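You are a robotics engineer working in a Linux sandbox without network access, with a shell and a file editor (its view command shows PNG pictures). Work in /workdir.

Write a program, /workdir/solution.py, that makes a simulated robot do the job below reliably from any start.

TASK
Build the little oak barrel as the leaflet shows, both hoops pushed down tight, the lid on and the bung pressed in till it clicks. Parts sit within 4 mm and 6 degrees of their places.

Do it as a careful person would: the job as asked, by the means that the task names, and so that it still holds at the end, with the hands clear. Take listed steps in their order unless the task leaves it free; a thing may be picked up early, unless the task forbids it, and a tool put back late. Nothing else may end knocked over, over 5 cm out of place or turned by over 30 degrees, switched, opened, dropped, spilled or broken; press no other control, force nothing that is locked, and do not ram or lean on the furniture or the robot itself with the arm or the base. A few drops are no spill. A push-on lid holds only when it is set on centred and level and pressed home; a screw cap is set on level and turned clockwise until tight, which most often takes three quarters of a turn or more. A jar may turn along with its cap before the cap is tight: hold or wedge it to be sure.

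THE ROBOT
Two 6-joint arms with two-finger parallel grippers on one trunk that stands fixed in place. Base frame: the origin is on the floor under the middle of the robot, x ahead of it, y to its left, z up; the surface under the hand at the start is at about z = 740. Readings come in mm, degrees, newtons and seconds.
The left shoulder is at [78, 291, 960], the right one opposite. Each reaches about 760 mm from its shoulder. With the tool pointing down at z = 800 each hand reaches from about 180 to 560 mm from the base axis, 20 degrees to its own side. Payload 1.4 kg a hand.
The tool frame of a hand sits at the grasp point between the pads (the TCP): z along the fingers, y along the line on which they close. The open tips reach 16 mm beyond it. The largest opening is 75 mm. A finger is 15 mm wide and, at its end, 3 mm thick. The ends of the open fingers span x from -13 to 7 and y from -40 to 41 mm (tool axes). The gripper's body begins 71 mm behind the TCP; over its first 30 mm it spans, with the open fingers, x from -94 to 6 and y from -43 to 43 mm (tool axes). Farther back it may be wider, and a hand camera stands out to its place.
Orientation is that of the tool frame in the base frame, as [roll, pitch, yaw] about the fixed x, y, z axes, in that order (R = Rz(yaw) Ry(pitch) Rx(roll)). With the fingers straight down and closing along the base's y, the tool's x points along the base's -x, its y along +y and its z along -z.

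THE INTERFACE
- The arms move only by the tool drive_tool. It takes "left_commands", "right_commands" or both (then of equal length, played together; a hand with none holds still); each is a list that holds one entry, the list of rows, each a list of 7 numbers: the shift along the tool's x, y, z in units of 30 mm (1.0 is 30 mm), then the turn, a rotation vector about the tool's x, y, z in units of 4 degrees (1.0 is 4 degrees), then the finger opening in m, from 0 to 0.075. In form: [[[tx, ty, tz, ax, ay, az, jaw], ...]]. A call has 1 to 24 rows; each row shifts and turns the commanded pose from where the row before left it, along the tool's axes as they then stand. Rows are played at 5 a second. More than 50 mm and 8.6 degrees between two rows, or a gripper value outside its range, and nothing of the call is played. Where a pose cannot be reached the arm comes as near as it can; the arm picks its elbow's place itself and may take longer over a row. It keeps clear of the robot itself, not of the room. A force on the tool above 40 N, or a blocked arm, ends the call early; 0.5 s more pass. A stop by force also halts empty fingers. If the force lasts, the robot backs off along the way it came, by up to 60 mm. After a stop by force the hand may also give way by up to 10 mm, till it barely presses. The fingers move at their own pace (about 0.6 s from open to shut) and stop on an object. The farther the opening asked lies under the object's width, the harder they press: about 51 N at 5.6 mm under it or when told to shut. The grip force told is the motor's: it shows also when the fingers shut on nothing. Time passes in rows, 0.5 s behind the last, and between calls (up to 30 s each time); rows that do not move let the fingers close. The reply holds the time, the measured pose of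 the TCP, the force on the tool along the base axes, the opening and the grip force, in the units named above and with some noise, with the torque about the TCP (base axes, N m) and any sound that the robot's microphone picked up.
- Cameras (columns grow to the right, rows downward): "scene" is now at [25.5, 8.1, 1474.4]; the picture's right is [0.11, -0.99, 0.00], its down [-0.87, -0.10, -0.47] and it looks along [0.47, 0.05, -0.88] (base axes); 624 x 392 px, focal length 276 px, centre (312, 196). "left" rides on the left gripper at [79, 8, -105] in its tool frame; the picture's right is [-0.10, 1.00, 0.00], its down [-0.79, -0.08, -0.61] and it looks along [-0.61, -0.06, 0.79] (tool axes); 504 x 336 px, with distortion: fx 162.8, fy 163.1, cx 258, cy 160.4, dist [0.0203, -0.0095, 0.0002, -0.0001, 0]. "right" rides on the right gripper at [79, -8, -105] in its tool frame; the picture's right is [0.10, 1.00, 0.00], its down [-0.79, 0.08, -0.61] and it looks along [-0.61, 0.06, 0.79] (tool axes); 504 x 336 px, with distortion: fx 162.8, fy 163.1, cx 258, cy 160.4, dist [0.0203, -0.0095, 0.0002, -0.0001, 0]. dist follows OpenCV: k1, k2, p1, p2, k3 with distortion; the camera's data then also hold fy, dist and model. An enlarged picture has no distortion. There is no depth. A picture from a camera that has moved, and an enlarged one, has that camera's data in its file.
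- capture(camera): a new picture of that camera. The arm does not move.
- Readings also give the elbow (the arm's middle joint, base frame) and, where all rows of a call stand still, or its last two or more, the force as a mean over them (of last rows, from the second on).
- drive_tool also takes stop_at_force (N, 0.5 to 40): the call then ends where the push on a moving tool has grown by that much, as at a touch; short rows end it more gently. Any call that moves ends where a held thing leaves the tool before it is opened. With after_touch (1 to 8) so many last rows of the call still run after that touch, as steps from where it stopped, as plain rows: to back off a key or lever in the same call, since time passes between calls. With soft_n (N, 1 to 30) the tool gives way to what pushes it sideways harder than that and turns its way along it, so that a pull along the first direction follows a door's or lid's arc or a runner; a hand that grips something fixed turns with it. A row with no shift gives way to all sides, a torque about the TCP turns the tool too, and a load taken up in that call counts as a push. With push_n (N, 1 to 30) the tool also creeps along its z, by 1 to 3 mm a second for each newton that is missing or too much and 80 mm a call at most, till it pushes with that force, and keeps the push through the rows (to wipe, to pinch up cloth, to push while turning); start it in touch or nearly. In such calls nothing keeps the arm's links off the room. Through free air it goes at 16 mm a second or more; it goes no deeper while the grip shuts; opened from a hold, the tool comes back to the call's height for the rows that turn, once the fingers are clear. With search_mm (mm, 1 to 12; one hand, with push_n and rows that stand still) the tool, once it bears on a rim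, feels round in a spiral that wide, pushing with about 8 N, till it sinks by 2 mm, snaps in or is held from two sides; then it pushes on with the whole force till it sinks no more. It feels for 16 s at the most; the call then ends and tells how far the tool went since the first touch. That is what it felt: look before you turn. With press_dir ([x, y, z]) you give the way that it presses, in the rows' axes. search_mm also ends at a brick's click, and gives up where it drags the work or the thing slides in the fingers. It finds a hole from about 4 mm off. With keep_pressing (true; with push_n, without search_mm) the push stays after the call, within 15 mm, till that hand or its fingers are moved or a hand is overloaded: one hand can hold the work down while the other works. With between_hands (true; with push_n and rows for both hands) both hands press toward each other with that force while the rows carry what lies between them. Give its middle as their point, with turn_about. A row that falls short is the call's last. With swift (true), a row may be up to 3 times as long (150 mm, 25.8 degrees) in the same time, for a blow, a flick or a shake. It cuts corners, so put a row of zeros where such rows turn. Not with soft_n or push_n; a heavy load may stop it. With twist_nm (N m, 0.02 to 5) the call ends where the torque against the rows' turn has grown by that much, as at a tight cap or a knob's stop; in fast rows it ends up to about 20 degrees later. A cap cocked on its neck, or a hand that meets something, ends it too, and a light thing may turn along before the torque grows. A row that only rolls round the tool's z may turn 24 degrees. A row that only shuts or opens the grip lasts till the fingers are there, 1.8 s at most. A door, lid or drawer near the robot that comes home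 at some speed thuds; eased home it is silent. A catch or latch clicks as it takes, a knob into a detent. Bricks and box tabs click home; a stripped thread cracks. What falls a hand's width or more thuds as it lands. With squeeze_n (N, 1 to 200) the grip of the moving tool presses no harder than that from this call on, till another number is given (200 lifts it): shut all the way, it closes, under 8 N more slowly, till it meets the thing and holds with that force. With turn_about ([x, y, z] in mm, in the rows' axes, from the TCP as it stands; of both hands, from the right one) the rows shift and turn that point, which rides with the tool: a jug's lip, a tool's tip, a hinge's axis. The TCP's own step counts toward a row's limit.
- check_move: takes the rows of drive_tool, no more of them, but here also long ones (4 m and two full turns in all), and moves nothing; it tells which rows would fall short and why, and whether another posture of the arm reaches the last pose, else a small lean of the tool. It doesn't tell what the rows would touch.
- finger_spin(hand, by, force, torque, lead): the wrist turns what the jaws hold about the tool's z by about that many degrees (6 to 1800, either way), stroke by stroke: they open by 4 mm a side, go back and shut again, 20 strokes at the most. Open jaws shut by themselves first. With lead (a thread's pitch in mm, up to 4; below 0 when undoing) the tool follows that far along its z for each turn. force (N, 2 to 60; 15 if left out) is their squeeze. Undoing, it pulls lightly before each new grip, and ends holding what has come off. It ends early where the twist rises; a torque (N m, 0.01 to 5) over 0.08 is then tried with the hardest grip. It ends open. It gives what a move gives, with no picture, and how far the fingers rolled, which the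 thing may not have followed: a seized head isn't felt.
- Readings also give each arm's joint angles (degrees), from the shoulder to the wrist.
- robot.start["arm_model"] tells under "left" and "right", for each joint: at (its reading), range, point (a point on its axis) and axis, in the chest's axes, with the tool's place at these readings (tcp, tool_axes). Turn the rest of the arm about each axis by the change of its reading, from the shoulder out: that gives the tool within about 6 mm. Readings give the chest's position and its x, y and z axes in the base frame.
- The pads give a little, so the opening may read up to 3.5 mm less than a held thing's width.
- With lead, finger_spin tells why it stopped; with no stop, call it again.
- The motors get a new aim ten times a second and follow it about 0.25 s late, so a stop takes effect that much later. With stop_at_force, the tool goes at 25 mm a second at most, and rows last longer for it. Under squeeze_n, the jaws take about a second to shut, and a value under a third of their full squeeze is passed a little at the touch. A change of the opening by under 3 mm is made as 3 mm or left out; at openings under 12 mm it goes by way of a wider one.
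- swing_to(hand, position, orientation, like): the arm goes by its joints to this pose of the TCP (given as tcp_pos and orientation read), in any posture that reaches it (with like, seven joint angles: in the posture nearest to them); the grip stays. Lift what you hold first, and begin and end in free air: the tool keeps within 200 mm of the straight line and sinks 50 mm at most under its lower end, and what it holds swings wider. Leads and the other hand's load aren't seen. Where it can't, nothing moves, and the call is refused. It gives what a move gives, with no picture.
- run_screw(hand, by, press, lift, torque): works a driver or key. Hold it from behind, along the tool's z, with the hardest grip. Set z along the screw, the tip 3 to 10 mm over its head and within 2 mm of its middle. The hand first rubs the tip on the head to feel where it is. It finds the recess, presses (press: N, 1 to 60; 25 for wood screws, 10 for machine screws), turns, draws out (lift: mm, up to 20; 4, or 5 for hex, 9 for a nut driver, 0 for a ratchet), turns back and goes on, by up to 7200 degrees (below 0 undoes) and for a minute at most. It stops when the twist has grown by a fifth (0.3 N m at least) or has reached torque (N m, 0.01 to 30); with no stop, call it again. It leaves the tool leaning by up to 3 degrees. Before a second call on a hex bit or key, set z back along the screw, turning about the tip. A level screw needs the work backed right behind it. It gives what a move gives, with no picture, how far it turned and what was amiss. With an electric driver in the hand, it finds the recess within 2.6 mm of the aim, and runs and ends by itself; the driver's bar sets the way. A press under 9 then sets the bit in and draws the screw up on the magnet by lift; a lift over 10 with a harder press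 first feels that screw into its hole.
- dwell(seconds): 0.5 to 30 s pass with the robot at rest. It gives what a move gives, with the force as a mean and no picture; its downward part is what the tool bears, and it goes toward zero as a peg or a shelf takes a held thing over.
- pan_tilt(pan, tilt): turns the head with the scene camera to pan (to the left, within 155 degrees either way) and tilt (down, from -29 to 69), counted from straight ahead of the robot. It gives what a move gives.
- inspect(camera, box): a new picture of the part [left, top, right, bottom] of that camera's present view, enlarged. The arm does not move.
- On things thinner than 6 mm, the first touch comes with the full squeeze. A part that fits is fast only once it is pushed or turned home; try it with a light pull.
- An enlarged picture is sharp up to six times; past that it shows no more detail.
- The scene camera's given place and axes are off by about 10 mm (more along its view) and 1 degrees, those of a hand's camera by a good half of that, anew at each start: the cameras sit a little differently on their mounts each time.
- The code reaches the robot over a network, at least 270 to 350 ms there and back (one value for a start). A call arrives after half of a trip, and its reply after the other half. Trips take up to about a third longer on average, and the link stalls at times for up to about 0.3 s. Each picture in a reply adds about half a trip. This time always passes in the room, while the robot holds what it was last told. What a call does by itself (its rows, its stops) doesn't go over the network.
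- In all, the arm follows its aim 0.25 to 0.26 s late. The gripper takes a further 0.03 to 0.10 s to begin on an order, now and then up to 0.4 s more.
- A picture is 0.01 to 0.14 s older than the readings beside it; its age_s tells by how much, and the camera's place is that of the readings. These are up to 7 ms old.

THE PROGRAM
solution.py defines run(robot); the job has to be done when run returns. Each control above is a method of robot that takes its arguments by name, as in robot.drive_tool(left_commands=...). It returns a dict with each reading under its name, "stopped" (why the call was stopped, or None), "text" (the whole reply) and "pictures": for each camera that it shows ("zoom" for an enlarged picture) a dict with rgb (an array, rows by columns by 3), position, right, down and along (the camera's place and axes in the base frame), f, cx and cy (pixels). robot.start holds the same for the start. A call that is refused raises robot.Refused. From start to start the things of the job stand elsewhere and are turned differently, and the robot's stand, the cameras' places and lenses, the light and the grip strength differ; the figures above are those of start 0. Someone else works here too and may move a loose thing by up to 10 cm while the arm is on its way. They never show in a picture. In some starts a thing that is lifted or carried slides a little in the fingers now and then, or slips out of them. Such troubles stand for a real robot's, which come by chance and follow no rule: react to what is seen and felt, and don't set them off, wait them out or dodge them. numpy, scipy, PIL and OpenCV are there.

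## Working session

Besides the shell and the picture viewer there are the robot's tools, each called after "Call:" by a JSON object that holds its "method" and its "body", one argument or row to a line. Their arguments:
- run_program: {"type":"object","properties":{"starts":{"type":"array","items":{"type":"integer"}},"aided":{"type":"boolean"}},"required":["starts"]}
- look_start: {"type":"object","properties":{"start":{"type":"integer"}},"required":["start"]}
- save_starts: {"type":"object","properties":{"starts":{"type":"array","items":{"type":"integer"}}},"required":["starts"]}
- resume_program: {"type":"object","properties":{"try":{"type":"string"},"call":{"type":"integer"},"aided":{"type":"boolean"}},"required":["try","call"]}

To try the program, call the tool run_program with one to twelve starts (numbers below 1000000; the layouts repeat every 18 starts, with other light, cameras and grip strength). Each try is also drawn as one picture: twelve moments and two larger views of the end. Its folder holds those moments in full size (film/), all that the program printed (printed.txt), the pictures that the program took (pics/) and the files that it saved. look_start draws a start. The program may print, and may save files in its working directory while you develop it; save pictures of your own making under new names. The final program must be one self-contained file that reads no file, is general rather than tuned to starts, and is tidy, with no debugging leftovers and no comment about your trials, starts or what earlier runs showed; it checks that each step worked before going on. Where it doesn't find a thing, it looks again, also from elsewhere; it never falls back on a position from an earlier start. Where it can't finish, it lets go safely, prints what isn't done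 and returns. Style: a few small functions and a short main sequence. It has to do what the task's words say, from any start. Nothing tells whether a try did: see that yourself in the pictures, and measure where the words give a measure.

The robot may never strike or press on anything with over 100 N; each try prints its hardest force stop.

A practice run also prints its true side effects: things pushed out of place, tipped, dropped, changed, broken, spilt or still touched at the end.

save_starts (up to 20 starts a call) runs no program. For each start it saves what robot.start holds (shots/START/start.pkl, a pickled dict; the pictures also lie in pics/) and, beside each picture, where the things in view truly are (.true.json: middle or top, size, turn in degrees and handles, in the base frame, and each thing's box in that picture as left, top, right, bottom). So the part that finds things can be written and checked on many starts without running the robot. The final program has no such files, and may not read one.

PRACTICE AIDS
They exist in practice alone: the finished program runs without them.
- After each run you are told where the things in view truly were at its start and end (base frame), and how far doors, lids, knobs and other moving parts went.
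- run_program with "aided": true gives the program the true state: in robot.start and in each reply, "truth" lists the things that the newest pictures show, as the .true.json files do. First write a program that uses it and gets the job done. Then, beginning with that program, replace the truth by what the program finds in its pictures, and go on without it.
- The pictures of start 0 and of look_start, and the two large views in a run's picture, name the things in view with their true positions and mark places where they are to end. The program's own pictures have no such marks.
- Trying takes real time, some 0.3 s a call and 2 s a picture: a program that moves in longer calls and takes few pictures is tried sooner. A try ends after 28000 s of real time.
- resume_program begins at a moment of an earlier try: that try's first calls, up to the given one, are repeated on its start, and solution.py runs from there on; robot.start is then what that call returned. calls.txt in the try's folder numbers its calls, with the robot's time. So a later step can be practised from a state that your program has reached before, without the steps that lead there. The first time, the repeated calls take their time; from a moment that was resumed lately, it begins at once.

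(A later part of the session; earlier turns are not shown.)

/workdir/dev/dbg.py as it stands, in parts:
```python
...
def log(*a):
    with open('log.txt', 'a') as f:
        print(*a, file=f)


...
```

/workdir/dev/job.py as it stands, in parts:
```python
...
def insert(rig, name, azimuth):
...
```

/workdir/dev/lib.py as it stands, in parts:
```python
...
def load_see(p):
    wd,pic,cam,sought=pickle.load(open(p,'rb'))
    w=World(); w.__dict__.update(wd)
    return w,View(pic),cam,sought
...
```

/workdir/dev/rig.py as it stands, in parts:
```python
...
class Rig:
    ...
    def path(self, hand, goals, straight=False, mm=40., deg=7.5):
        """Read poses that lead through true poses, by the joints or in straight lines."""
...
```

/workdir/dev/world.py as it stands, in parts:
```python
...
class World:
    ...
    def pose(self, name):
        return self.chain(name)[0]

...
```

Call:
{"method": "run_program", "body": {
  "starts": [3,4,5,6,7,8,9,10,11,12,13,14]
}}

```text
start 3: the program ran to its end; ended at 543 s after 306 calls; force stops 0; side effects: ab stave6 is still touched; picture: runs/024_start3/film.png
truly, at the start (base frame, mm): barrel foot middle [320.0, 93.0, 752.0], turned 86.0 degrees; oak stave middle [315.0, -59.0, 751.0], turned -147.0 degrees; oak stave middle [273.0, -153.0, 751.0], turned -151.0 degrees; oak stave middle [279.0, -234.0, 751.0], turned -170.0 degrees; oak stave middle [400.0, -355.0, 751.0], turned 152.0 degrees; oak stave middle [248.0, 211.0, 751.0], turned -144.0 degrees; oak stave middle [259.0, 297.0, 751.0], turned -141.0 degrees; oak stave middle [272.0, 377.0, 751.0], turned 122.0 degrees; oak stave middle [310.0, 480.0, 751.0], turned 147.0 degrees; large hoop middle [494.0, 151.0, 748.0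], turned -172.0 degrees; small hoop middle [480.0, 362.0, 748.0], turned 10.0 degrees; barrel lid middle [516.0, -87.0, 755.0], turned 89.0 degrees; cork bung middle [426.0, -123.0, 755.0], turned 174.0 degrees; barrel leaflet middle [696.0, 106.0, 873.0], turned -94.0 degrees
truly, at the end (base frame, mm): barrel foot middle [308.0, -21.0, 752.0], turned 71.0 degrees; oak stave middle [331.0, -72.0, 824.0], turned -65.0 degrees; oak stave middle [360.0, -44.0, 825.0], turned -21.0 degrees; oak stave middle [290.0, -74.0, 824.0], turned -109.0 degrees; oak stave middle [400.0, -355.0, 751.0], turned 152.0 degrees; oak stave middle [351.0, -4.0, 827.0], turned 26.0 degrees; oak stave middle [326.0, 31.0, 824.0], turned 71.0 degrees; oak stave middle [246.0, 33.0, 1004.0], turned 157.0 degrees; oak stave middle [284.0, 29.0, 824.0], turned 116.0 degrees; large hoop middle [494.0, 151.0, 748.0], turned -172.0 degrees; small hoop middle [480.0, 362.0, 748.0], turned 10.0 degrees; barrel lid middle [516.0, -87.0, 755.0], turned 89.0 degrees; cork bung middle [426.0, -123.0, 755.0], turned 174.0 degrees
Trying again: stopped in row 15 (left hand): the held thing left the tool; the commanded pose is now the measured one
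Trying again: the stave has slipped
Trying again: the foot is not where it was
Trying again: no clear way for the right hand
Trying again: no clear way for the right hand
Trying again: no clear way for the right hand
Trying again: no clear way for the right hand
Trying again: no clear way for the right hand
Stopped: no clear way for the right hand
Not done: staves, large hoop, small hoop, lid, bung

start 4: the program crashed; ended at 61 s after 33 calls; force stops 0; side effects: none; picture: runs/024_start4/film.png
truly, at the start (base frame, mm): barrel foot middle [315.0, -60.0, 752.0], turned 85.0 degrees; oak stave middle [338.0, -186.0, 751.0], turned -159.0 degrees; oak stave middle [300.0, -300.0, 751.0], turned -148.0 degrees; oak stave middle [310.0, -375.0, 751.0], turned -177.0 degrees; oak stave middle [384.0, -485.0, 751.0], turned 165.0 degrees; oak stave middle [309.0, 51.0, 751.0], turned -148.0 degrees; oak stave middle [362.0, 138.0, 751.0], turned -148.0 degrees; oak stave middle [338.0, 224.0, 751.0], turned 126.0 degrees; oak stave middle [327.0, 335.0, 751.0], turned 147.0 degrees; large hoop middle [534.0, 145.0, 748.0], turned -170.0 degrees; small hoop middle [541.0, 346.0, 748.0], turned 26.0 degrees; barrel lid middle [538.0, -135.0, 755.0], turned -42.0 degrees; cork bung middle [617.0, -365.0, 755.0], turned -24.0 degrees
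truly, at the end (base frame, mm): barrel foot middle [315.0, -60.0, 752.0], turned 85.0 degrees; oak stave middle [338.0, -186.0, 751.0], turned -159.0 degrees; oak stave middle [300.0, -300.0, 751.0], turned -148.0 degrees; oak stave middle [310.0, -375.0, 751.0], turned -177.0 degrees; oak stave middle [384.0, -485.0, 751.0], turned 165.0 degrees; oak stave middle [376.0, 399.0, 751.0], turned 64.0 degrees; oak stave middle [362.0, 138.0, 751.0], turned -148.0 degrees; oak stave middle [338.0, 224.0, 751.0], turned 126.0 degrees; oak stave middle [327.0, 335.0, 751.0], turned 147.0 degrees; large hoop middle [534.0, 145.0, 748.0], turned -170.0 degrees; small hoop middle [541.0, 346.0, 748.0], turned 26.0 degrees; barrel lid middle [538.0, -135.0, 755.0], turned -42.0 degrees; cork bung middle [617.0, -365.0, 755.0], turned -24.0 degrees
Traceback (most recent call last):
  File "solution.py", line 1533, in run
    build(rig)
    ~~~~~^^^^^
  File "solution.py", line 1360, in build
    do_step(rig, undone(rig)[0])
    ~~~~~~~^^^^^^^^^^^^^^^^^^^^^
  File "solution.py", line 1499, in do_step
    _do_step(rig, step)
    ~~~~~~~~^^^^^^^^^^^
  File "solution.py", line 1317, in do_step
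    set_foot(rig)
    ~~~~~~~~^^^^^
  File "solution.py", line 1087, in set_foot
    put_aside(rig, name)
    ~~~~~~~~~^^^^^^^^^^^
  File "solution.py", line 1072, in put_aside
    take(rig, name, hand, grip)
    ~~~~^^^^^^^^^^^^^^^^^^^^^^^
  File "solution.py", line 1452, in g
    out = f(*a, **kw)
  File "solution.py", line 1037, in take
    w, kind, camera = rig.world, kind_of(name), hand + ' camera'
                                                ~~~~~^~~~~~~~~~~
TypeError: unsupported operand type(s) for +: 'NoneType' and 'str'

start 5: the program ran to its end; ended at 906 s after 500 calls; force stops 0; side effects: none; picture: runs/024_start5/film.png
truly, at the start (base frame, mm): barrel foot middle [449.0, -87.0, 752.0], turned -178.0 degrees; oak stave middle [375.0, -206.0, 751.0], turned -157.0 degrees; oak stave middle [342.0, -286.0, 751.0], turned -158.0 degrees; oak stave middle [332.0, -367.0, 751.0], turned -176.0 degrees; oak stave middle [422.0, -506.0, 751.0], turned 161.0 degrees; oak stave middle [390.0, 37.0, 751.0], turned -150.0 degrees; oak stave middle [312.0, 126.0, 751.0], turned -157.0 degrees; oak stave middle [320.0, 218.0, 751.0], turned 130.0 degrees; oak stave middle [337.0, 331.0, 751.0], turned 168.0 degrees; large hoop middle [516.0, 152.0, 748.0], turned 173.0 degrees; small hoop middle [530.0, 337.0, 748.0], turned -92.0 degrees; barrel lid middle [530.0, -255.0, 755.0], turned -86.0 degrees; cork bung middle [486.0, -419.0, 755.0], turned -123.0 degrees; barrel leaflet middle [711.0, -74.0, 873.0], turned -86.0 degrees
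truly, at the end (base frame, mm): barrel foot middle [329.0, 3.0, 752.0], turned -157.0 degrees; oak stave middle [377.0, -17.0, 824.0], turned -22.0 degrees; oak stave middle [349.0, -45.0, 824.0], turned -67.0 degrees; oak stave middle [309.0, -46.0, 824.0], turned -112.0 degrees; oak stave middle [280.0, -18.0, 824.0], turned -157.0 degrees; oak stave middle [377.0, 24.0, 824.0], turned 23.0 degrees; oak stave middle [280.0, 23.0, 824.0], turned 158.0 degrees; oak stave middle [348.0, 52.0, 824.0], turned 68.0 degrees; oak stave middle [308.0, 51.0, 824.0], turned 113.0 degrees; large hoop middle [329.0, 3.0, 865.0], turned -164.0 degrees; small hoop middle [329.0, 3.0, 890.0], turned 171.0 degrees; barrel lid middle [329.0, 4.0, 912.0], turned -22.0 degrees; cork bung middle [329.0, 3.0, 917.0], turned -61.0 degrees
Trying again: no clear way for the left hand
Trying again: something is in the way of the right hand
The barrel is built.

start 6: the program ran to its end; ended at 843 s after 472 calls; force stops 1, the hardest at 40 N; side effects: none; picture: runs/024_start6/film.png
truly, at the start (base frame, mm): barrel foot middle [482.0, -7.0, 752.0], turned -50.0 degrees; oak stave middle [291.0, -164.0, 751.0], turned -161.0 degrees; oak stave middle [279.0, -243.0, 751.0], turned -153.0 degrees; oak stave middle [276.0, -328.0, 751.0], turned -176.0 degrees; oak stave middle [303.0, -419.0, 751.0], turned 141.0 degrees; oak stave middle [255.0, 83.0, 751.0], turned -133.0 degrees; oak stave middle [257.0, 195.0, 751.0], turned -151.0 degrees; oak stave middle [287.0, 275.0, 751.0], turned 121.0 degrees; oak stave middle [317.0, 377.0, 751.0], turned 178.0 degrees; large hoop middle [455.0, 160.0, 748.0], turned -180.0 degrees; small hoop middle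 [516.0, 372.0, 748.0], turned -46.0 degrees; barrel lid middle [472.0, -227.0, 755.0], turned -134.0 degrees; cork bung middle [448.0, -358.0, 755.0], turned 57.0 degrees; barrel leaflet middle [703.0, -105.0, 873.0], turned -95.0 degrees
truly, at the end (base frame, mm): barrel foot middle [388.0, -91.0, 795.0], turned -89.0 degrees; oak stave middle [465.0, -151.0, 758.0], turned 28.0 degrees; oak stave middle [425.0, -167.0, 756.0], turned -100.0 degrees; oak stave middle [399.0, -212.0, 751.0], turned -97.0 degrees; oak stave middle [378.0, -266.0, 751.0], turned 109.0 degrees; oak stave middle [405.0, -252.0, 762.0], turned -157.0 degrees; oak stave middle [535.0, -150.0, 751.0], turned -6.0 degrees; oak stave middle [490.0, -110.0, 770.0], turned 108.0 degrees; oak stave middle [463.0, -218.0, 777.0], turned 78.0 degrees; large hoop middle [518.0, -306.0, 764.0], turned -146.0 degrees; small hoop middle [527.0, -303.0, 748.0], turned -147.0 degrees; barrel lid middle [522.0, -300.0, 760.0], turned 178.0 degrees; cork bung middle [522.0, -300.0, 755.0], turned -150.0 degrees
Trying again: the lid is not where it was
Trying again: stopped in row 1 (right hand): the force on the tool passed its limit at 40 N (the readings are from after the stop); the commanded pose is now the measured one
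The barrel is built.

start 7: the program ran to its end; ended at 881 s after 491 calls; force stops 1, the hardest at 40 N; side effects: none; picture: runs/024_start7/film.png
truly, at the start (base frame, mm): barrel foot middle [460.0, 101.0, 752.0], turned 88.0 degrees; oak stave middle [297.0, -58.0, 751.0], turned -147.0 degrees; oak stave middle [281.0, -140.0, 751.0], turned -155.0 degrees; oak stave middle [282.0, -227.0, 751.0], turned -172.0 degrees; oak stave middle [255.0, -346.0, 751.0], turned 151.0 degrees; oak stave middle [286.0, 171.0, 751.0], turned -144.0 degrees; oak stave middle [302.0, 275.0, 751.0], turned -144.0 degrees; oak stave middle [286.0, 358.0, 751.0], turned 121.0 degrees; oak stave middle [274.0, 498.0, 751.0], turned 138.0 degrees; large hoop middle [503.0, 280.0, 748.0], turned 150.0 degrees; small hoop middle [456.0, 530.0, 748.0], turned -68.0 degrees; barrel lid middle [473.0, -51.0, 755.0], turned 114.0 degrees; cork bung middle [313.0, 66.0, 755.0], turned 28.0 degrees
truly, at the end (base frame, mm): barrel foot middle [329.0, 37.0, 752.0], turned 55.0 degrees; oak stave middle [559.0, 194.0, 751.0], turned 150.0 degrees; oak stave middle [484.0, 181.0, 751.0], turned -18.0 degrees; oak stave middle [449.0, 211.0, 769.0], turned -165.0 degrees; oak stave middle [402.0, 229.0, 765.0], turned -36.0 degrees; oak stave middle [430.0, 161.0, 751.0], turned 13.0 degrees; oak stave middle [385.0, 180.0, 751.0], turned 144.0 degrees; oak stave middle [333.0, 207.0, 751.0], turned -42.0 degrees; oak stave middle [287.0, 237.0, 754.0], turned 23.0 degrees; large hoop middle [456.0, 324.0, 773.0], turned -90.0 degrees; small hoop middle [478.0, 348.0, 768.0], turned 91.0 degrees; barrel lid middle [489.0, 381.0, 760.0], turned 178.0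 degrees; cork bung middle [489.0, 381.0, 755.0], turned -118.0 degrees; folded teal t-shirt middle [353.0, -681.0, 771.0], turned -89.0 degrees; folded teal t-shirt middle [344.0, -678.0, 750.0], turned -91.0 degrees
Trying again: stopped in row 1 (left hand): the force on the tool passed its limit at 40 N (the readings are from after the stop); the commanded pose is now the measured one
The barrel is built.

start 8: the program ran to its end; ended at 804 s after 448 calls; force stops 0; side effects: none; picture: runs/024_start8/film.png
truly, at the start (base frame, mm): barrel foot middle [386.0, -11.0, 752.0], turned -119.0 degrees; oak stave middle [318.0, -146.0, 751.0], turned -155.0 degrees; oak stave middle [347.0, -237.0, 751.0], turned -155.0 degrees; oak stave middle [396.0, -322.0, 751.0], turned -179.0 degrees; oak stave middle [386.0, -420.0, 751.0], turned 169.0 degrees; oak stave middle [329.0, 113.0, 751.0], turned -151.0 degrees; oak stave middle [318.0, 202.0, 751.0], turned -149.0 degrees; oak stave middle [343.0, 280.0, 751.0], turned 118.0 degrees; oak stave middle [352.0, 392.0, 751.0], turned 137.0 degrees; large hoop middle [514.0, 159.0, 748.0], turned -180.0 degrees; small hoop middle [602.0, 370.0, 748.0], turned -40.0 degrees; barrel lid middle [519.0, -176.0, 755.0], turned -163.0 degrees; cork bung middle [597.0, -340.0, 755.0], turned 116.0 degrees
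truly, at the end (base frame, mm): barrel foot middle [321.0, 9.0, 752.0], turned -111.0 degrees; oak stave middle [370.0, -10.0, 824.0], turned -21.0 degrees; oak stave middle [343.0, -39.0, 824.0], turned -66.0 degrees; oak stave middle [302.0, -40.0, 824.0], turned -111.0 degrees; oak stave middle [273.0, -13.0, 824.0], turned -156.0 degrees; oak stave middle [300.0, 57.0, 824.0], turned 114.0 degrees; oak stave middle [369.0, 30.0, 824.0], turned 24.0 degrees; oak stave middle [340.0, 58.0, 824.0], turned 69.0 degrees; oak stave middle [272.0, 28.0, 824.0], turned 159.0 degrees; large hoop middle [321.0, 9.0, 866.0], turned 172.0 degrees; small hoop middle [321.0, 9.0, 890.0], turned -76.0 degrees; barrel lid middle [322.0, 9.0, 912.0], turned 159.0 degrees; cork bung middle [322.0, 9.0, 917.0], turned 149.0 degrees
The barrel is built.

start 9: the program ran to its end; ended at 881 s after 494 calls; force stops 0; side effects: none; picture: runs/024_start9/film.png
truly, at the start (base frame, mm): barrel foot middle [451.0, 32.0, 752.0], turned 135.0 degrees; oak stave middle [388.0, -96.0, 751.0], turned -151.0 degrees; oak stave middle [270.0, -180.0, 751.0], turned -143.0 degrees; oak stave middle [278.0, -277.0, 751.0], turned -172.0 degrees; oak stave middle [285.0, -399.0, 751.0], turned 131.0 degrees; oak stave middle [261.0, 118.0, 751.0], turned -146.0 degrees; oak stave middle [243.0, 199.0, 751.0], turned -150.0 degrees; oak stave middle [277.0, 290.0, 751.0], turned 133.0 degrees; oak stave middle [263.0, 443.0, 751.0], turned 168.0 degrees; large hoop middle [453.0, 208.0, 748.0], turned 174.0 degrees; small hoop middle [449.0, 376.0, 748.0], turned -88.0 degrees; barrel lid middle [436.0, -217.0, 755.0], turned -87.0 degrees; cork bung middle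 [554.0, -346.0, 755.0], turned 94.0 degrees; barrel leaflet middle [666.0, 57.0, 873.0], turned -89.0 degrees
truly, at the end (base frame, mm): barrel foot middle [324.0, 1.0, 752.0], turned 113.0 degrees; oak stave middle [305.0, -47.0, 824.0], turned -112.0 degrees; oak stave middle [373.0, -18.0, 824.0], turned -22.0 degrees; oak stave middle [345.0, -47.0, 824.0], turned -67.0 degrees; oak stave middle [276.0, -19.0, 824.0], turned -157.0 degrees; oak stave middle [275.0, 21.0, 824.0], turned 158.0 degrees; oak stave middle [373.0, 22.0, 824.0], turned 23.0 degrees; oak stave middle [344.0, 50.0, 824.0], turned 68.0 degrees; oak stave middle [303.0, 50.0, 824.0], turned 113.0 degrees; large hoop middle [324.0, 1.0, 865.0], turned -164.0 degrees; small hoop middle [324.0, 1.0, 890.0], turned 174.0 degrees; barrel lid middle [324.0, 3.0, 912.0], turned -22.0 degrees; cork bung middle [324.0, 3.0, 917.0], turned 128.0 degrees; folded teal t-shirt middle [353.0, -731.0, 771.0], turned -89.0 degrees; folded teal t-shirt middle [344.0, -728.0, 750.0], turned -91.0 degrees
Trying again: the stave is not where it was
Trying again: the bung has slipped
The barrel is built.

start 10: the program ran to its end; ended at 915 s after 516 calls; force stops 0; side effects: none; picture: runs/024_start10/film.png
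truly, at the start (base frame, mm): barrel foot middle [453.0, 155.0, 752.0], turned -108.0 degrees; oak stave middle [283.0, 11.0, 751.0], turned -169.0 degrees; oak stave middle [293.0, -87.0, 751.0], turned -152.0 degrees; oak stave middle [268.0, -178.0, 751.0], turned -166.0 degrees; oak stave middle [291.0, -304.0, 751.0], turned 150.0 degrees; oak stave middle [277.0, 241.0, 751.0], turned -158.0 degrees; oak stave middle [261.0, 339.0, 751.0], turned -136.0 degrees; oak stave middle [275.0, 423.0, 751.0], turned 122.0 degrees; oak stave middle [259.0, 515.0, 751.0], turned 172.0 degrees; large hoop middle [493.0, 312.0, 748.0], turned -180.0 degrees; small hoop middle [464.0, 490.0, 748.0], turned 175.0 degrees; barrel lid middle [455.0, -18.0, 755.0], turned -95.0 degrees; cork bung middle [407.0, -190.0, 755.0], turned 13.0 degrees; barrel leaflet middle [688.0, 94.0, 873.0], turned -89.0 degrees
truly, at the end (base frame, mm): barrel foot middle [321.0, -4.0, 752.0], turned -113.0 degrees; oak stave middle [272.0, -23.0, 824.0], turned -158.0 degrees; oak stave middle [341.0, -52.0, 824.0], turned -68.0 degrees; oak stave middle [369.0, -24.0, 824.0], turned -23.0 degrees; oak stave middle [300.0, -52.0, 824.0], turned -113.0 degrees; oak stave middle [370.0, 16.0, 824.0], turned 22.0 degrees; oak stave middle [342.0, 45.0, 824.0], turned 67.0 degrees; oak stave middle [301.0, 45.0, 824.0], turned 112.0 degrees; oak stave middle [273.0, 17.0, 824.0], turned 157.0 degrees; large hoop middle [321.0, -4.0, 866.0], turned 66.0 degrees; small hoop middle [321.0, -4.0, 890.0], turned 76.0 degrees; barrel lid middle [322.0, -2.0, 912.0], turned -69.0 degrees; cork bung middle [322.0, -2.0, 917.0], turned 31.0 degrees; folded teal t-shirt middle [353.0, -631.0,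 771.0], turned -89.0 degrees; folded teal t-shirt middle [344.0, -628.0, 750.0], turned -91.0 degrees
The barrel is built.

start 11: the program ran to its end; ended at 853 s after 482 calls; force stops 0; side effects: none; picture: runs/024_start11/film.png
truly, at the start (base frame, mm): barrel foot middle [291.0, 53.0, 752.0], turned -92.0 degrees; oak stave middle [246.0, -75.0, 751.0], turned -144.0 degrees; oak stave middle [318.0, -183.0, 751.0], turned -148.0 degrees; oak stave middle [295.0, -274.0, 751.0], turned -179.0 degrees; oak stave middle [328.0, -393.0, 751.0], turned 136.0 degrees; oak stave middle [258.0, 158.0, 751.0], turned -151.0 degrees; oak stave middle [268.0, 227.0, 751.0], turned -148.0 degrees; oak stave middle [334.0, 317.0, 751.0], turned 120.0 degrees; oak stave middle [315.0, 400.0, 751.0], turned 166.0 degrees; large hoop middle [453.0, 175.0, 748.0], turned 99.0 degrees; small hoop middle [537.0, 475.0, 748.0], turned -142.0 degrees; barrel lid middle [448.0, -52.0, 755.0], turned 54.0 degrees; cork bung middle [481.0, -234.0, 755.0], turned 142.0 degrees; barrel leaflet middle [645.0, 112.0, 873.0], turned -90.0 degrees
truly, at the end (base frame, mm): barrel foot middle [329.0, 0.0, 752.0], turned -112.0 degrees; oak stave middle [310.0, -49.0, 824.0], turned -112.0 degrees; oak stave middle [378.0, -19.0, 824.0], turned -22.0 degrees; oak stave middle [350.0, -48.0, 824.0], turned -67.0 degrees; oak stave middle [281.0, -20.0, 824.0], turned -157.0 degrees; oak stave middle [378.0, 21.0, 824.0], turned 23.0 degrees; oak stave middle [349.0, 49.0, 824.0], turned 68.0 degrees; oak stave middle [309.0, 49.0, 824.0], turned 113.0 degrees; oak stave middle [280.0, 20.0, 824.0], turned 158.0 degrees; large hoop middle [329.0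, 0.0, 865.0], turned 123.0 degrees; small hoop middle [329.0, 0.0, 890.0], turned 149.0 degrees; barrel lid middle [330.0, 0.0, 912.0], turned 112.0 degrees; cork bung middle [330.0, 0.0, 917.0], turned 162.0 degrees; barrel leaflet middle [645.0, 112.0, 873.0], turned -90.0 degrees; folded teal t-shirt middle [353.0, -731.0, 771.0], turned -89.0 degrees; folded teal t-shirt middle [344.0, -728.0, 750.0], turned -91.0 degrees
The barrel is built.

start 12: the program ran to its end; ended at 901 s after 497 calls; force stops 0; side effects: none; picture: runs/024_start12/film.png
truly, at the start (base frame, mm): barrel foot middle [476.0, 63.0, 752.0], turned -125.0 degrees; oak stave middle [259.0, -68.0, 751.0], turned -156.0 degrees; oak stave middle [277.0, -148.0, 751.0], turned -152.0 degrees; oak stave middle [247.0, -218.0, 751.0], turned -176.0 degrees; oak stave middle [284.0, -358.0, 751.0], turned 129.0 degrees; oak stave middle [275.0, 156.0, 751.0], turned -164.0 degrees; oak stave middle [264.0, 289.0, 751.0], turned -158.0 degrees; oak stave middle [275.0, 373.0, 751.0], turned 122.0 degrees; oak stave middle [315.0, 466.0, 751.0], turned 161.0 degrees; large hoop middle [460.0, 259.0, 748.0], turned -162.0 degrees; small hoop middle [527.0, 430.0, 748.0], turned 7.0 degrees; barrel lid middle [465.0, -109.0, 755.0], turned -26.0 degrees; cork bung middle [437.0, -291.0, 755.0], turned -15.0 degrees; barrel leaflet middle [699.0, 84.0, 873.0], turned -95.0 degrees
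truly, at the end (base frame, mm): barrel foot middle [327.0, -8.0, 752.0], turned -113.0 degrees; oak stave middle [306.0, -56.0, 824.0], turned -112.0 degrees; oak stave middle [375.0, -28.0, 824.0], turned -22.0 degrees; oak stave middle [347.0, -56.0, 824.0], turned -67.0 degrees; oak stave middle [278.0, -27.0, 824.0], turned -157.0 degrees; oak stave middle [375.0, 13.0, 824.0], turned 23.0 degrees; oak stave middle [347.0, 41.0, 824.0], turned 68.0 degrees; oak stave middle [307.0, 41.0, 824.0], turned 113.0 degrees; oak stave middle [278.0, 13.0, 824.0], turned 158.0 degrees; large hoop middle [327.0, -7.0, 865.0], turned 87.0 degrees; small hoop middle [327.0, -7.0, 890.0], turned -93.0 degrees; barrel lid middle [328.0, -7.0, 912.0], turned -67.0 degrees; cork bung middle [328.0, -7.0, 917.0], turned 7.0 degrees; folded teal t-shirt middle [353.0, -681.0, 771.0], turned -89.0 degrees; folded teal t-shirt middle [344.0, -678.0, 750.0], turned -91.0 degrees
Trying again: the stave is not where it was
The barrel is built.

start 13: the program ran to its end; ended at 825 s after 458 calls; force stops 0; side effects: none; picture: runs/024_start13/film.png
truly, at the start (base frame, mm): barrel foot middle [471.0, 76.0, 752.0], turned -42.0 degrees; oak stave middle [343.0, -66.0, 751.0], turned -149.0 degrees; oak stave middle [329.0, -143.0, 751.0], turned -153.0 degrees; oak stave middle [299.0, -237.0, 751.0], turned -172.0 degrees; oak stave middle [313.0, -340.0, 751.0], turned 136.0 degrees; oak stave middle [308.0, 208.0, 751.0], turned -154.0 degrees; oak stave middle [304.0, 280.0, 751.0], turned -149.0 degrees; oak stave middle [341.0, 369.0, 751.0], turned 117.0 degrees; oak stave middle [390.0, 493.0, 751.0], turned -173.0 degrees; large hoop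 middle [508.0, 255.0, 748.0], turned 179.0 degrees; small hoop middle [625.0, 418.0, 748.0], turned -10.0 degrees; barrel lid middle [485.0, -173.0, 755.0], turned -176.0 degrees; cork bung middle [487.0, -317.0, 755.0], turned 178.0 degrees
truly, at the end (base frame, mm): barrel foot middle [340.0, -6.0, 752.0], turned -68.0 degrees; oak stave middle [291.0, -26.0, 824.0], turned -158.0 degrees; oak stave middle [389.0, -26.0, 824.0], turned -23.0 degrees; oak stave middle [360.0, -54.0, 824.0], turned -68.0 degrees; oak stave middle [320.0, -54.0, 824.0], turned -113.0 degrees; oak stave middle [389.0, 14.0, 824.0], turned 22.0 degrees; oak stave middle [360.0, 43.0, 824.0], turned 67.0 degrees; oak stave middle [320.0, 43.0, 824.0], turned 112.0 degrees; oak stave middle [291.0, 15.0, 824.0], turned 157.0 degrees; large hoop middle [340.0, -6.0, 865.0], turned 65.0 degrees; small hoop middle [340.0, -6.0, 890.0], turned -63.0 degrees; barrel lid middle [341.0, -5.0, 912.0], turned 158.0 degrees; cork bung middle [341.0, -6.0, 917.0], turned 71.0 degrees; folded teal t-shirt middle [403.0, -681.0, 771.0], turned -89.0 degrees; folded teal t-shirt middle [394.0, -678.0, 750.0], turned -91.0 degrees
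The barrel is built.

start 14: the program ran to its end; ended at 847 s after 479 calls; force stops 1, the hardest at 40 N; side effects: none; picture: runs/024_start14/film.png
truly, at the start (base frame, mm): barrel foot middle [351.0, -32.0, 752.0], turned -12.0 degrees; oak stave middle [277.0, -167.0, 751.0], turned -159.0 degrees; oak stave middle [278.0, -250.0, 751.0], turned -156.0 degrees; oak stave middle [270.0, -326.0, 751.0], turned -178.0 degrees; oak stave middle [298.0, -458.0, 751.0], turned 159.0 degrees; oak stave middle [275.0, 112.0, 751.0], turned -154.0 degrees; oak stave middle [259.0, 187.0, 751.0], turned -147.0 degrees; oak stave middle [264.0, 275.0, 751.0], turned 120.0 degrees; oak stave middle [255.0, 354.0, 751.0], turned 154.0 degrees; large hoop middle [481.0, 192.0, 748.0], turned -8.0 degrees; small hoop middle [483.0, 366.0, 748.0], turned 162.0 degrees; barrel lid middle [472.0, -328.0, 755.0], turned 106.0 degrees; cork bung middle [514.0, -155.0, 755.0], turned -55.0 degrees; barrel leaflet middle [694.0, 8.0, 873.0], turned -94.0 degrees
truly, at the end (base frame, mm): barrel foot middle [328.0, -114.0, 795.0], turned 0.0 degrees; oak stave middle [408.0, -215.0, 751.0], turned -142.0 degrees; oak stave middle [354.0, -200.0, 754.0], turned -13.0 degrees; oak stave middle [313.0, -204.0, 757.0], turned -162.0 degrees; oak stave middle [262.0, -224.0, 751.0], turned 35.0 degrees; oak stave middle [199.0, -269.0, 751.0], turned 174.0 degrees; oak stave middle [526.0, -229.0, 751.0], turned -179.0 degrees; oak stave middle [362.0, -231.0, 777.0], turned 169.0 degrees; oak stave middle [321.0, -250.0, 775.0], turned 18.0 degrees; large hoop middle [339.0, -338.0, 768.0], turned 1.0 degrees; small hoop middle [334.0, -385.0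, 748.0], turned -60.0 degrees; barrel lid middle [335.0, -384.0, 760.0], turned -140.0 degrees; cork bung middle [335.0, -384.0, 755.0], turned -171.0 degrees
Trying again: stopped in row 1 (left hand): the arm was blocked (arm near the other arm); the commanded pose is now the measured one
Trying again: stopped in row 1 (right hand): the force on the tool passed its limit at 40 N (the readings are from after the stop); the commanded pose is now the measured one
The barrel is built.
```

```bash
cd /workdir/runs; for s in 6 7 14; do echo "#### $s"; tail -32 024_start$s/log.txt | cut -c1-200; done
```

```text
#### 6
    [435] right [315.2 -29.2 930.2] short  F [1.4, 2.5, 2.5] gap 24.4
  [437] right camera: large 71, small 47, s7 47, lid 95, right 73
  [439] scene: foot 37, large 84, small 68, s0 57, s5 70, s6 76, s7 77, lid 93
< leave right lid [ -0.1   0.5 159.    0.1   0.2  45.2]
== lid [439] t=770.3
> press_lid lid
  [441] left camera: large 57, small 61, lid 95
    [443] left [325.5  -0.  940.7] short [ 2.3 -1.  11.6] F [-4.9, 3.2, 22.9] gap 61.8
  [445] left camera: large 68, small 67, lid 97
  [447] scene: foot 29, large 31, small 20, s0 55, s5 70, s6 76, s7 70, lid 35
< leave left lid [  0.1   0.8 158.5  -0.1   0.1  45.3]
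== bung [447] t=787.1
> place_bung bung
> take bung right [ 0.  3. 34.]
  [449] right camera: bung 86
  [451] right camera: bung 91, right 40
    [452] right [ 437.3 -361.3  773.9] short [-0.5 -0.5 -0.7] F [0.0, -0.7, 0.4] gap 53.3
    [453] right [ 437.5 -360.9  773.8] short  F [1.0, 0.5, 3.4] gap 29.2
  [455] right camera: bung 75
  [458] right camera: foot 0, large 77, small 55, s4 87, s6 56, s7 70, bung 81, lid 75
    slid [-1.4  0.1  2.  -0.3 -0.3  0.2]
  [459] scene: large 42, small 24, s0 33, s5 69, s6 79, s7 71, bung 14, lid 40
  [461] right camera: large 67, small 49, bung 61, lid 99
  [463] right camera: large 64, small 47, bung 48, lid 94
    [464] right [326.2  -4.5 942.6] short [-0.4 -0.   3.1] F [2.0, 0.5, 6.1] gap 29.2
   !! [465] heard: snap
    [465] right [326.5  -3.9 931.2] short [-0.1  0.5 11.5] F [-2.7, -4.2, 25.1] gap 29.2
   !! [466] stopped in row 1 (right hand): the force on the tool passed its limit at 40 N (the readings are from after the stop)
TROUBLE [466] stopped in row 1 (right hand): the force on the tool passed its limit at 40 N (the readings are from after the stop); the commanded pose is now the me
> let_go
    [469] right [ 308.1 -340.9  778.4] short [-1.8 -0.8  1.4] F [0.4, 0.4, 1.3] gap 42.2
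    [470] right [ 308.1 -340.7  778.1] short  F [0.6, 1.4, 0.7] gap 75.1
#### 7
    [454] right [337.3 -31.5 931.7] short [ 1.2 -0.4  0.9] F [-0.4, 0.6, 3.9] gap 11.4
    [455] right [337.3 -31.6 932.2] short  F [-0.5, 0.7, -0.5] gap 24.4
  [457] right camera: lid 98, large 58, small 64, bung 97, right 100
  [459] scene: foot 26, lid 84, large 80, small 66, s1 69, s3 80, s6 64, s7 76, bung 95
< leave right lid [  0.5  -0.7 158.5   0.    0.1 -90. ]
== lid [459] t=813.8
> press_lid lid
  [461] right camera: lid 98, large 46, small 42, bung 98/3
    [463] right [326.7  -3.5 939. ] short [ 3.2 -1.2  9.7] F [-5.2, -3.9, 23.3] gap 62.2
  [465] right camera: lid 95, large 88, small 51, bung 98
  [467] scene: foot 20, lid 57, large 20, small 24, s1 45, s3 80, s6 53, s7 53, bung 95
< leave right lid [  1.   -0.6 159.8   0.1  -0.1 -90. ]
== bung [467] t=831.2
> place_bung bung
> take bung left [ 0.  3. 34.]
  [469] left camera: bung 86
  [471] left camera: bung 83, left 29
    [472] left [417.4 202.9 776.1] short [-1.  -0.7  1.1] F [0.0, 0.6, 0.4] gap 52.8
    [473] left [417.5 203.  775.8] short  F [0.4, 0.8, 0.2] gap 29.2
  [475] left camera: foot 85, bung 75
  [477] left camera: lid 73/4, large 91/3, small 55/3, s2 83/3, s3 41/3, s6 71/3, bung 73
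  [478] scene: lid 47, large 38, small 20, s1 3, s3 73
  [480] left camera: lid 81, large 84, small 53, bung 56
  [482] left camera: lid 97, large 35, small 43, bung 43
    [483] left [326.6   3.  945.4] short [-0.1 -0.1  2.5] F [0.8, -1.2, 6.1] gap 29.2
   !! [484] heard: snap
    [484] left [327.2   2.8 934. ] short [ 0.4 -0.4 10.3] F [-2.6, 2.8, 25.2] gap 29.2
   !! [485] stopped in row 1 (left hand): the force on the tool passed its limit at 40 N (the readings are from after the stop)
TROUBLE [485] stopped in row 1 (left hand): the force on the tool passed its limit at 40 N (the readings are from after the stop); the commanded pose is now the mea
> let_go
    [488] left [310.3 341.5 786.7] short [0.5 1.2 4.2] F [0.0, 0.1, 0.3] gap 42.2
    [489] left [310.4 341.5 786.4] short  F [0.0, -0.6, 0.2] gap 75.0
#### 14
    [442] right [298.3   9.8 932.7] short  F [-0.3, 0.2, -0.4] gap 24.4
  [444] right camera: lid 98, large 57, small 71, s6 50, right 91
  [446] scene: foot 36, lid 74, large 77, small 68, s1 48, s2 73, s6 74, s7 75, bung 91
< leave right lid [  0.8  -0.3 158.4   0.2   0.2 -45.2]
== lid [446] t=777.0
> press_lid lid
  [448] right camera: lid 98, large 55, small 71
    [450] right [326.3  -4.4 941.6] short [-1.1  1.6 12.3] F [-1.4, -5.3, 23.9] gap 62.2
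  [452] right camera: lid 97, large 30, small 70, right 83
  [454] scene: foot 32, lid 18, large 26, small 10, s1 39, s2 10, s6 38, s7 34, bung 95
< leave right lid [  0.6  -0.5 157.7  -0.1   0.2 -45.3]
== bung [454] t=793.8
> place_bung bung
> take bung right [ 0. -3. 34.]
  [456] right camera: bung 90
  [458] right camera: bung 95, right 52
    [459] right [ 526.3 -154.4  774.2] short [ 1.1  1.  -0.7] F [-4.4, -1.5, -0.3] gap 53.2
    [460] right [ 525.3 -154.6  773.2] short  F [1.9, 1.6, 0.4] gap 29.1
  [462] right camera: bung 80
  [465] right camera: foot 0, lid 96, large 76, small 36, s1 57, s6 37, s7 62, bung 56
  [466] scene: lid 17, large 26, small 5, s2 0, s7 15, bung 21
  [468] right camera: lid 97, large 55, small 42, bung 52
  [470] right camera: lid 98, large 56, small 37, bung 53
    [471] right [326.4   0.3 940.1] short [ 0.5 -0.1  2.1] F [1.9, 1.3, 7.0] gap 28.8
   !! [472] heard: snap
    [472] right [326.7  -0.8 928.8] short [ 1.  -1.3 10.4] F [0.0, -0.5, 23.0] gap 28.8
   !! [473] stopped in row 1 (right hand): the force on the tool passed its limit at 40 N (the readings are from after the stop)
TROUBLE [473] stopped in row 1 (right hand): the force on the tool passed its limit at 40 N (the readings are from after the stop); the commanded pose is now the me
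> let_go
   !! [476] stopped in row 9 (right hand): touch
    [476] right [ 302.9 -335.   807.5] short [-6.8  4.6 32. ] F [1.3, 0.5, -0.1] gap 41.7
    [477] right [ 303.  -334.9  807.4] short  F [0.1, 0.8, 2.1] gap 74.8
```

View /workdir/runs/024_start7/film.png

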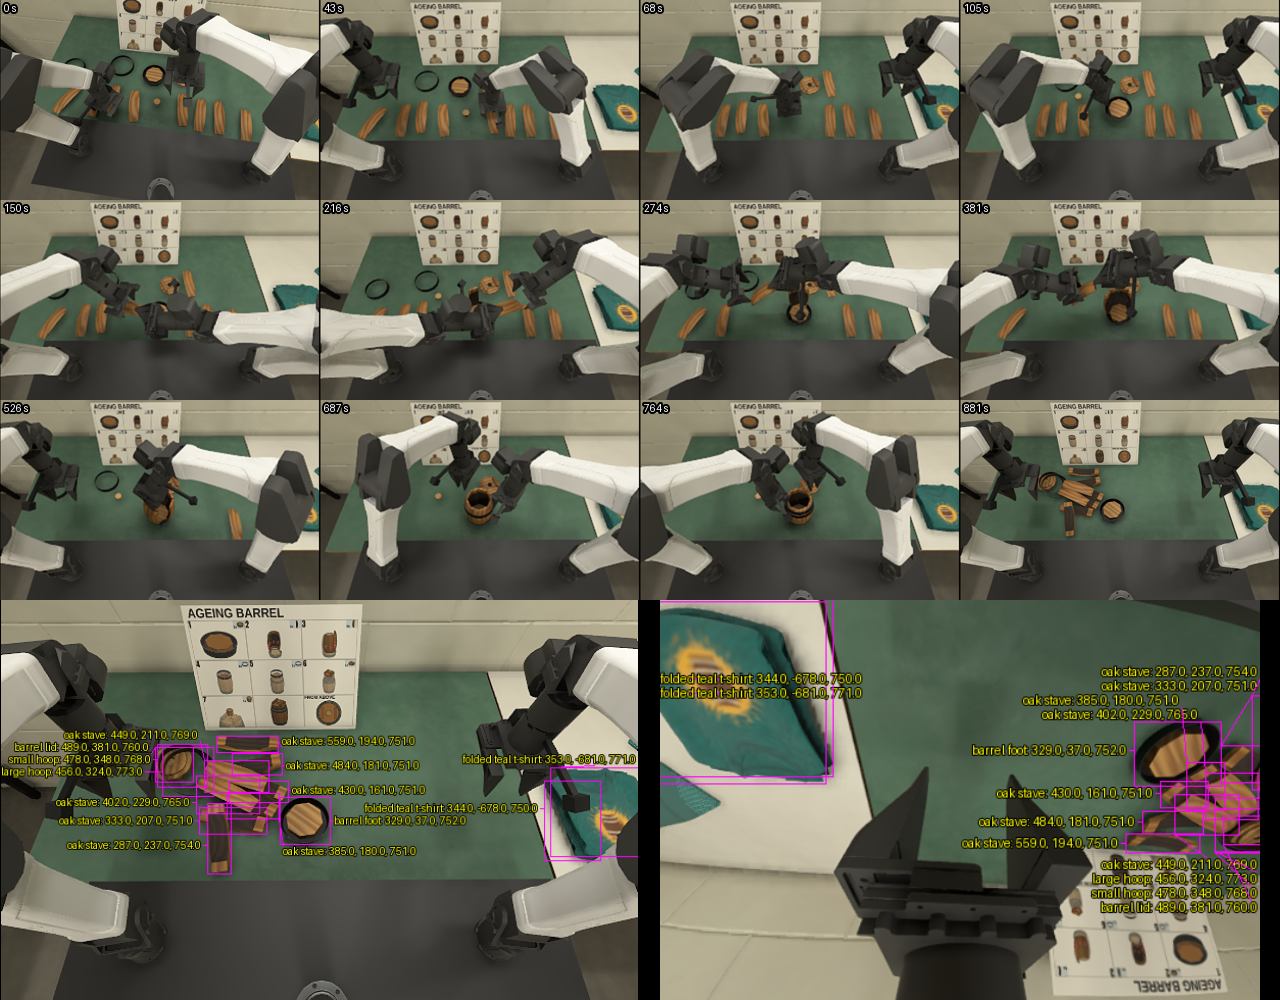

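```bash
cd /workdir/runs; for s in 5 8 9 10 11 12 13; do echo "#### $s"; grep -A4 "heard: snap" 024_start$s/log.txt | cut -c1-160; done; tail -12 024_start7/calls.txt | cut -c1-300
```

```text
#### 5
   !! [494] heard: snap
    [494] right [327.4   0.  931.1] short [-0.9 -0.9 10.3] F [-2.0, -0.8, 26.8] gap 29.2
    [495] right [328.2   1.1 935.8] short  F [-0.1, 0.5, 0.8] gap 42.2
  [497] right camera: lid 88, right 58
  [499] scene: foot 41, lid 86, large 86, small 72, s2 74, s4 68, s5 70, s7 65
#### 8
   !! [442] heard: snap
    [442] right [324.4   1.1 930.5] short [ 2.3 -1.2 11.3] F [-5.6, 0.5, 24.5] gap 29.4
    [443] right [326.6   3.9 929.8] short  F [-4.5, 0.6, 21.1] gap 42.2
  [445] right camera: lid 76
  [447] scene: foot 18, lid 85, large 16, small 25, s0 72, s2 36, s6 38, s7 61
#### 9
   !! [488] heard: snap
    [488] right [324.1   3.1 934.1] short [-0.5  0.1  9.5] F [-0.4, 0.4, 20.5] gap 29.1
    [489] right [324.5   2.6 936.4] short  F [0.3, -0.2, 0.0] gap 42.1
  [491] right camera: lid 81, right 50
  [493] scene: foot 37, lid 79, large 86, small 62, s0 67, s1 77, s3 43, s6 78
#### 10
   !! [510] heard: snap
    [510] right [327.8  -2.3 930.8] short [-1.4 -0.6  9.9] F [-0.9, -2.5, 26.0] gap 29.0
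    [511] right [329.8  -1.4 928.4] short  F [0.9, 0.1, 22.6] gap 41.9
  [513] right camera: lid 100, right 11
  [515] scene: foot 11, lid 97, large 30, small 15, s1 33, s4 27, s6 76, s7 61
#### 11
   !! [476] heard: snap
    [476] right [329.7  -5.2 930.2] short [-1.  -0.7 10.2] F [-2.4, -2.3, 25.5] gap 29.0
    [477] right [332.2  -3.3 928.8] short  F [0.8, -0.9, 22.3] gap 42.0
  [479] right camera: lid 95, right 26
  [481] scene: foot 37, lid 86, large 36, small 17, s1 49, s4 74, s6 68, s7 55
#### 12
   !! [491] heard: snap
    [491] right [327.8  -5.3 930.4] short [-0.3 -1.3  8.8] F [-1.7, -3.2, 25.4] gap 29.0
    [492] right [328.4  -4.3 936.4] short  F [0.7, 0.6, 1.1] gap 41.9
  [494] right camera: lid 100, right 33
  [496] scene: foot 26, lid 90, large 40, small 35, s1 61, s5 60, s6 79, s3 49
#### 13
   !! [452] heard: snap
    [452] right [326.8  -1.2 930.9] short [-0.9 -2.  11. ] F [-2.0, 0.4, 24.6] gap 29.1
    [453] right [327.4   0.4 935.3] short  F [0.4, 0.5, 0.3] gap 42.2
  [455] right camera: lid 78, right 41
  [457] scene: foot 41, lid 88, large 42, small 29, s3 40, s5 61, s6 80, s7 78
480 852.5 s inspect
481 854.3 s drive_tool
482 854.6 s inspect
483 857.2 s drive_tool
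484 861.6 s drive_tool
485 862.7 s drive_tool
486 865.8 s drive_tool
487 871.5 s drive_tool
488 874.7 s drive_tool
489 876.4 s drive_tool
490 879.9 s drive_tool
491 881.1 s drive_tool
```

```bash
cd /workdir/runs; for s in 3 4 5 6 7 8 9 10 11 12 13 14; do echo "#### $s"; grep -E "TROUBLE|slid|!!" 024_start$s/log.txt | grep -v "touch$" | cut -c1-150; done
```

```text
#### 3
    slid [ 0.3  0.1 -2.3 -1.   0.6  0. ]
   !! [192] heard: thud / stopped in row 15 (left hand): the held thing left the tool
TROUBLE [192] stopped in row 15 (left hand): the held thing left the tool; the commanded pose is now the measured one
TROUBLE [203] the stave has slipped
    slid [ 0.3 -3.4  0.2 -0.1  0.2  0.2]
TROUBLE [302] the foot is not where it was
TROUBLE in recover [304] no clear way for the right hand
TROUBLE in recover [305] no clear way for the right hand
TROUBLE in recover [306] no clear way for the right hand
TROUBLE in recover [306] no clear way for the right hand
TROUBLE in recover [306] no clear way for the right hand
#### 4
TROUBLE [33] unsupported operand type(s) for +: 'NoneType' and 'str'
#### 5
    slid [-0.7 -0.   1.5  0.   0.2  0. ]
TROUBLE [339] no clear way for the left hand
    slid [-1.4 -0.8 -0.3 -1.4 -0.4  2.2]
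TROUBLE [476] something is in the way of the right hand
   !! [494] heard: snap
#### 6
    slid [-0.3  0.1  1.6  0.2 -0.   0.4]
    slid [-1.2  0.5 -0.4  0.1  0.2 -2.3]
    slid [-1.3 -0.8 -0.2 -1.1 -0.3  2. ]
TROUBLE [410] the lid is not where it was
    slid [-1.4  0.1  2.  -0.3 -0.3  0.2]
   !! [465] heard: snap
   !! [466] stopped in row 1 (right hand): the force on the tool passed its limit at 40 N (the readings are from after the stop)
TROUBLE [466] stopped in row 1 (right hand): the force on the tool passed its limit at 40 N (the readings are from after the stop); the commanded pose
#### 7
    slid [-1.1 -1.7  0.1 -1.3 -0.6 -1.7]
    slid [-0.  -1.8  0.5  0.4  0.1  0.2]
    slid [-0.9 -1.9  0.5 -0.8 -0.   0.3]
    slid [-1.6 -1.2 -0.3 -0.9  0.2  2.6]
    slid [-0.4 -1.6 -0.  -0.3 -0.2  0.1]
   !! [484] heard: snap
   !! [485] stopped in row 1 (left hand): the force on the tool passed its limit at 40 N (the readings are from after the stop)
TROUBLE [485] stopped in row 1 (left hand): the force on the tool passed its limit at 40 N (the readings are from after the stop); the commanded pose 
#### 8
    slid [-0.9  0.1 -1.1  1.2 -0.2 -1.6]
    slid [-1.2  0.   1.7 -0.2 -0.2 -0. ]
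   !! [442] heard: snap
#### 9
    slid [ 1.6 -0.  -0.8 -1.  -0.3 -1.1]
TROUBLE [67] the stave is not where it was
    slid [-1.1 -1.2  0.3 -0.8 -0.4  2. ]
    slid [-0.1 -1.9 -0.5 -0.4 -0.1 -0.1]
TROUBLE [471] the bung has slipped
   !! [488] heard: snap
#### 10
    slid [ 0.3 -0.   1.9  0.2  1.8 -0.1]
    slid [-0.8 -1.3 -0.7 -1.2 -0.2  2.4]
   !! [510] heard: snap
#### 11
    slid [-0.5  0.   2.6  0.3 -0.   0.3]
    slid [ 0.3 -1.5  0.5  0.2 -0.2  0.3]
    slid [-1.4  0.3 -0.5  0.9 -0.1 -1.6]
    slid [-1.1 -0.3 -1.4  2.1  0.4 -2.5]
   !! [476] heard: snap
#### 12
TROUBLE [21] the stave is not where it was
    slid [-0.  -0.   1.5  0.1  0.2  0.5]
    slid [-1.6 -0.4 -0.3 -1.  -0.3  1.9]
    slid [ 1.5  0.1  0.3 -0.3 -0.7 -0.4]
   !! [491] heard: snap
#### 13
    slid [ 1.  -1.1 -1.3 -0.8 -0.4 -2. ]
    slid [-2.   0.7 -1.1  0.  -0.6 -0.1]
    slid [ 1.6 -1.8  0.1  0.   0.1  0.3]
    slid [-1.2 -0.6 -0.5 -0.2 -0.3  1.5]
    slid [-0.9  1.2 -0.4  0.6 -0.1 -2.1]
   !! [452] heard: snap
#### 14
    slid [ 2.4  0.1  0.4  0.4 -0.7 -0.1]
    slid [-0.6  1.7  0.3 -0.7  0.3 -0.2]
    slid [-2.   1.6 -0.6  0.7 -0.2 -2.7]
    slid [-1.4 -1.1 -0.4 -1.7 -0.4  2.1]
   !! [396] right hand out of reach, approached as far as the arm can: row 5 (row 5: the arm would meet the other arm; short by 4.0 mm and 3.0 degrees
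   !! [397] left hand out of reach, approached as far as the arm can: row 1 (row 1: the arm would meet the other arm; short by 5.0 mm and 4.0 degrees)
TROUBLE [397] stopped in row 1 (left hand): the arm was blocked (arm near the other arm); the commanded pose is now the measured one
   !! [472] heard: snap
   !! [473] stopped in row 1 (right hand): the force on the tool passed its limit at 40 N (the readings are from after the stop)
TROUBLE [473] stopped in row 1 (right hand): the force on the tool passed its limit at 40 N (the readings are from after the stop); the commanded pose
```

```bash
cd /workdir/dev; cat lib.py; cat > /tmp/a.py <<'EOF'
import sys; sys.path.insert(0,'/workdir/dev')
from lib import *
import re
for s in (5,6,7,8,9,10,11,12,13,14):
    L=open(f'/workdir/runs/024_start{s}/log.txt').read().split('\n')
    for i,l in enumerate(L):
        if l.startswith('> press_lid'):
            k=[m for m in L[i:i+6] if 'short' in m][0]
            n=int(re.search(r'\[(\d+)\]',k).group(1)); h=k.split()[1]
            w,*_=load_see(f'/workdir/runs/024_start{s}/see{n+2:03d}.pkl')
            print(s,k.strip(),'->',w.pose(h)[:3,3].round(1))
EOF
python3 /tmp/a.py
```

```text
import pickle, json, glob, time
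for f in 'core vis parts world find plan'.split():
    exec(open(f'/workdir/dev/{f}.py').read())
def load_survey(p):
    wd, vs = pickle.load(open(p,'rb'))
    w = World(); w.__dict__.update(wd)
    views=[]
    for d in vs:
        views.append(View(dict(rgb=d['rgb'], f=d['f'], cx=d['centre'][0]+.5, cy=d['centre'][1]+.5)))
    return w, views
def truth(n):
    out={}
    for f in glob.glob(f'/workdir/shots/{n}/pics/*.true.json'):
        for t in json.load(open(f))['things']:
            out[(t['name'],)+tuple(t['centre'])]=t
    return list(out.values())
def overlay(w, view, camera, names, scale=1):
    E,owner,_=w.measure(view,camera,names)
    im=cv2.resize(view.rgb,None,fx=scale,fy=scale,interpolation=cv2.INTER_CUBIC)
    if len(E):
        d=match(view,E,3)
        for (u,v),k in zip(E[:,4:6],d):
            cv2.circle(im,(int((u+.5)*scale),int((v+.5)*scale)),0 if scale==1 else 1,(0,255,255) if abs(k)<1.2 else (255,0,0),-1)
    return im
def save(p, im): cv2.imwrite(p, np.ascontiguousarray(im[...,::-1]))
np.set_printoptions(precision=2, suppress=True, linewidth=170)
def load_see(p):
    wd,pic,cam,sought=pickle.load(open(p,'rb'))
    w=World(); w.__dict__.update(wd)
    return w,View(pic),cam,sought
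def load_ck(p):
    n,d,wd=pickle.load(open(p,'rb')); w=World(); w.__dict__.update(wd); return w
5 [454] right [328.2  -3.7 941.2] short [ 0.4  1.8 11.9] F [-2.6, -5.6, 24.2] gap 62.2 -> [328.2  -3.6 972.9]
6 [443] left [325.5  -0.  940.7] short [ 2.3 -1.  11.6] F [-4.9, 3.2, 22.9] gap 61.8 -> [326.5  -0.6 973.8]
7 [463] right [326.7  -3.5 939. ] short [ 3.2 -1.2  9.7] F [-5.2, -3.9, 23.3] gap 62.2 -> [328.2  -3.1 973.2]
8 [421] right [327.9  -2.7 941.3] short [ 0.7  2.1 11.8] F [-1.9, -5.8, 23.7] gap 62.4 -> [327.5  -2.9 974.5]
9 [457] right [326.   -2.2 939.5] short [-0.3  2.4 10.5] F [-1.8, -6.2, 24.4] gap 62.2 -> [326.9  -1.5 973.2]
10 [489] right [324.3   0.4 939.7] short [ 0.4  1.4 11.3] F [-3.5, -4.0, 24.3] gap 62.2 -> [323.8   1.  972. ]
11 [454] right [327.1  -4.2 939.8] short [ 2.  -0.6 10.8] F [-5.3, -2.5, 23.0] gap 62.3 -> [326.3  -5.5 972.1]
12 [469] right [324.5  -3.  940.5] short [ 1.5  0.6 11.6] F [-4.1, -4.8, 22.9] gap 62.3 -> [326.3  -1.5 973.1]
13 [430] right [325.7  -1.9 940.7] short [-2.2  2.9 11.9] F [-2.1, -5.3, 23.6] gap 62.3 -> [325.5  -2.5 973.7]
14 [450] right [326.3  -4.4 941.6] short [-1.1  1.6 12.3] F [-1.4, -5.3, 23.9] gap 62.2 -> [325.2  -5.2 975.4]
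```

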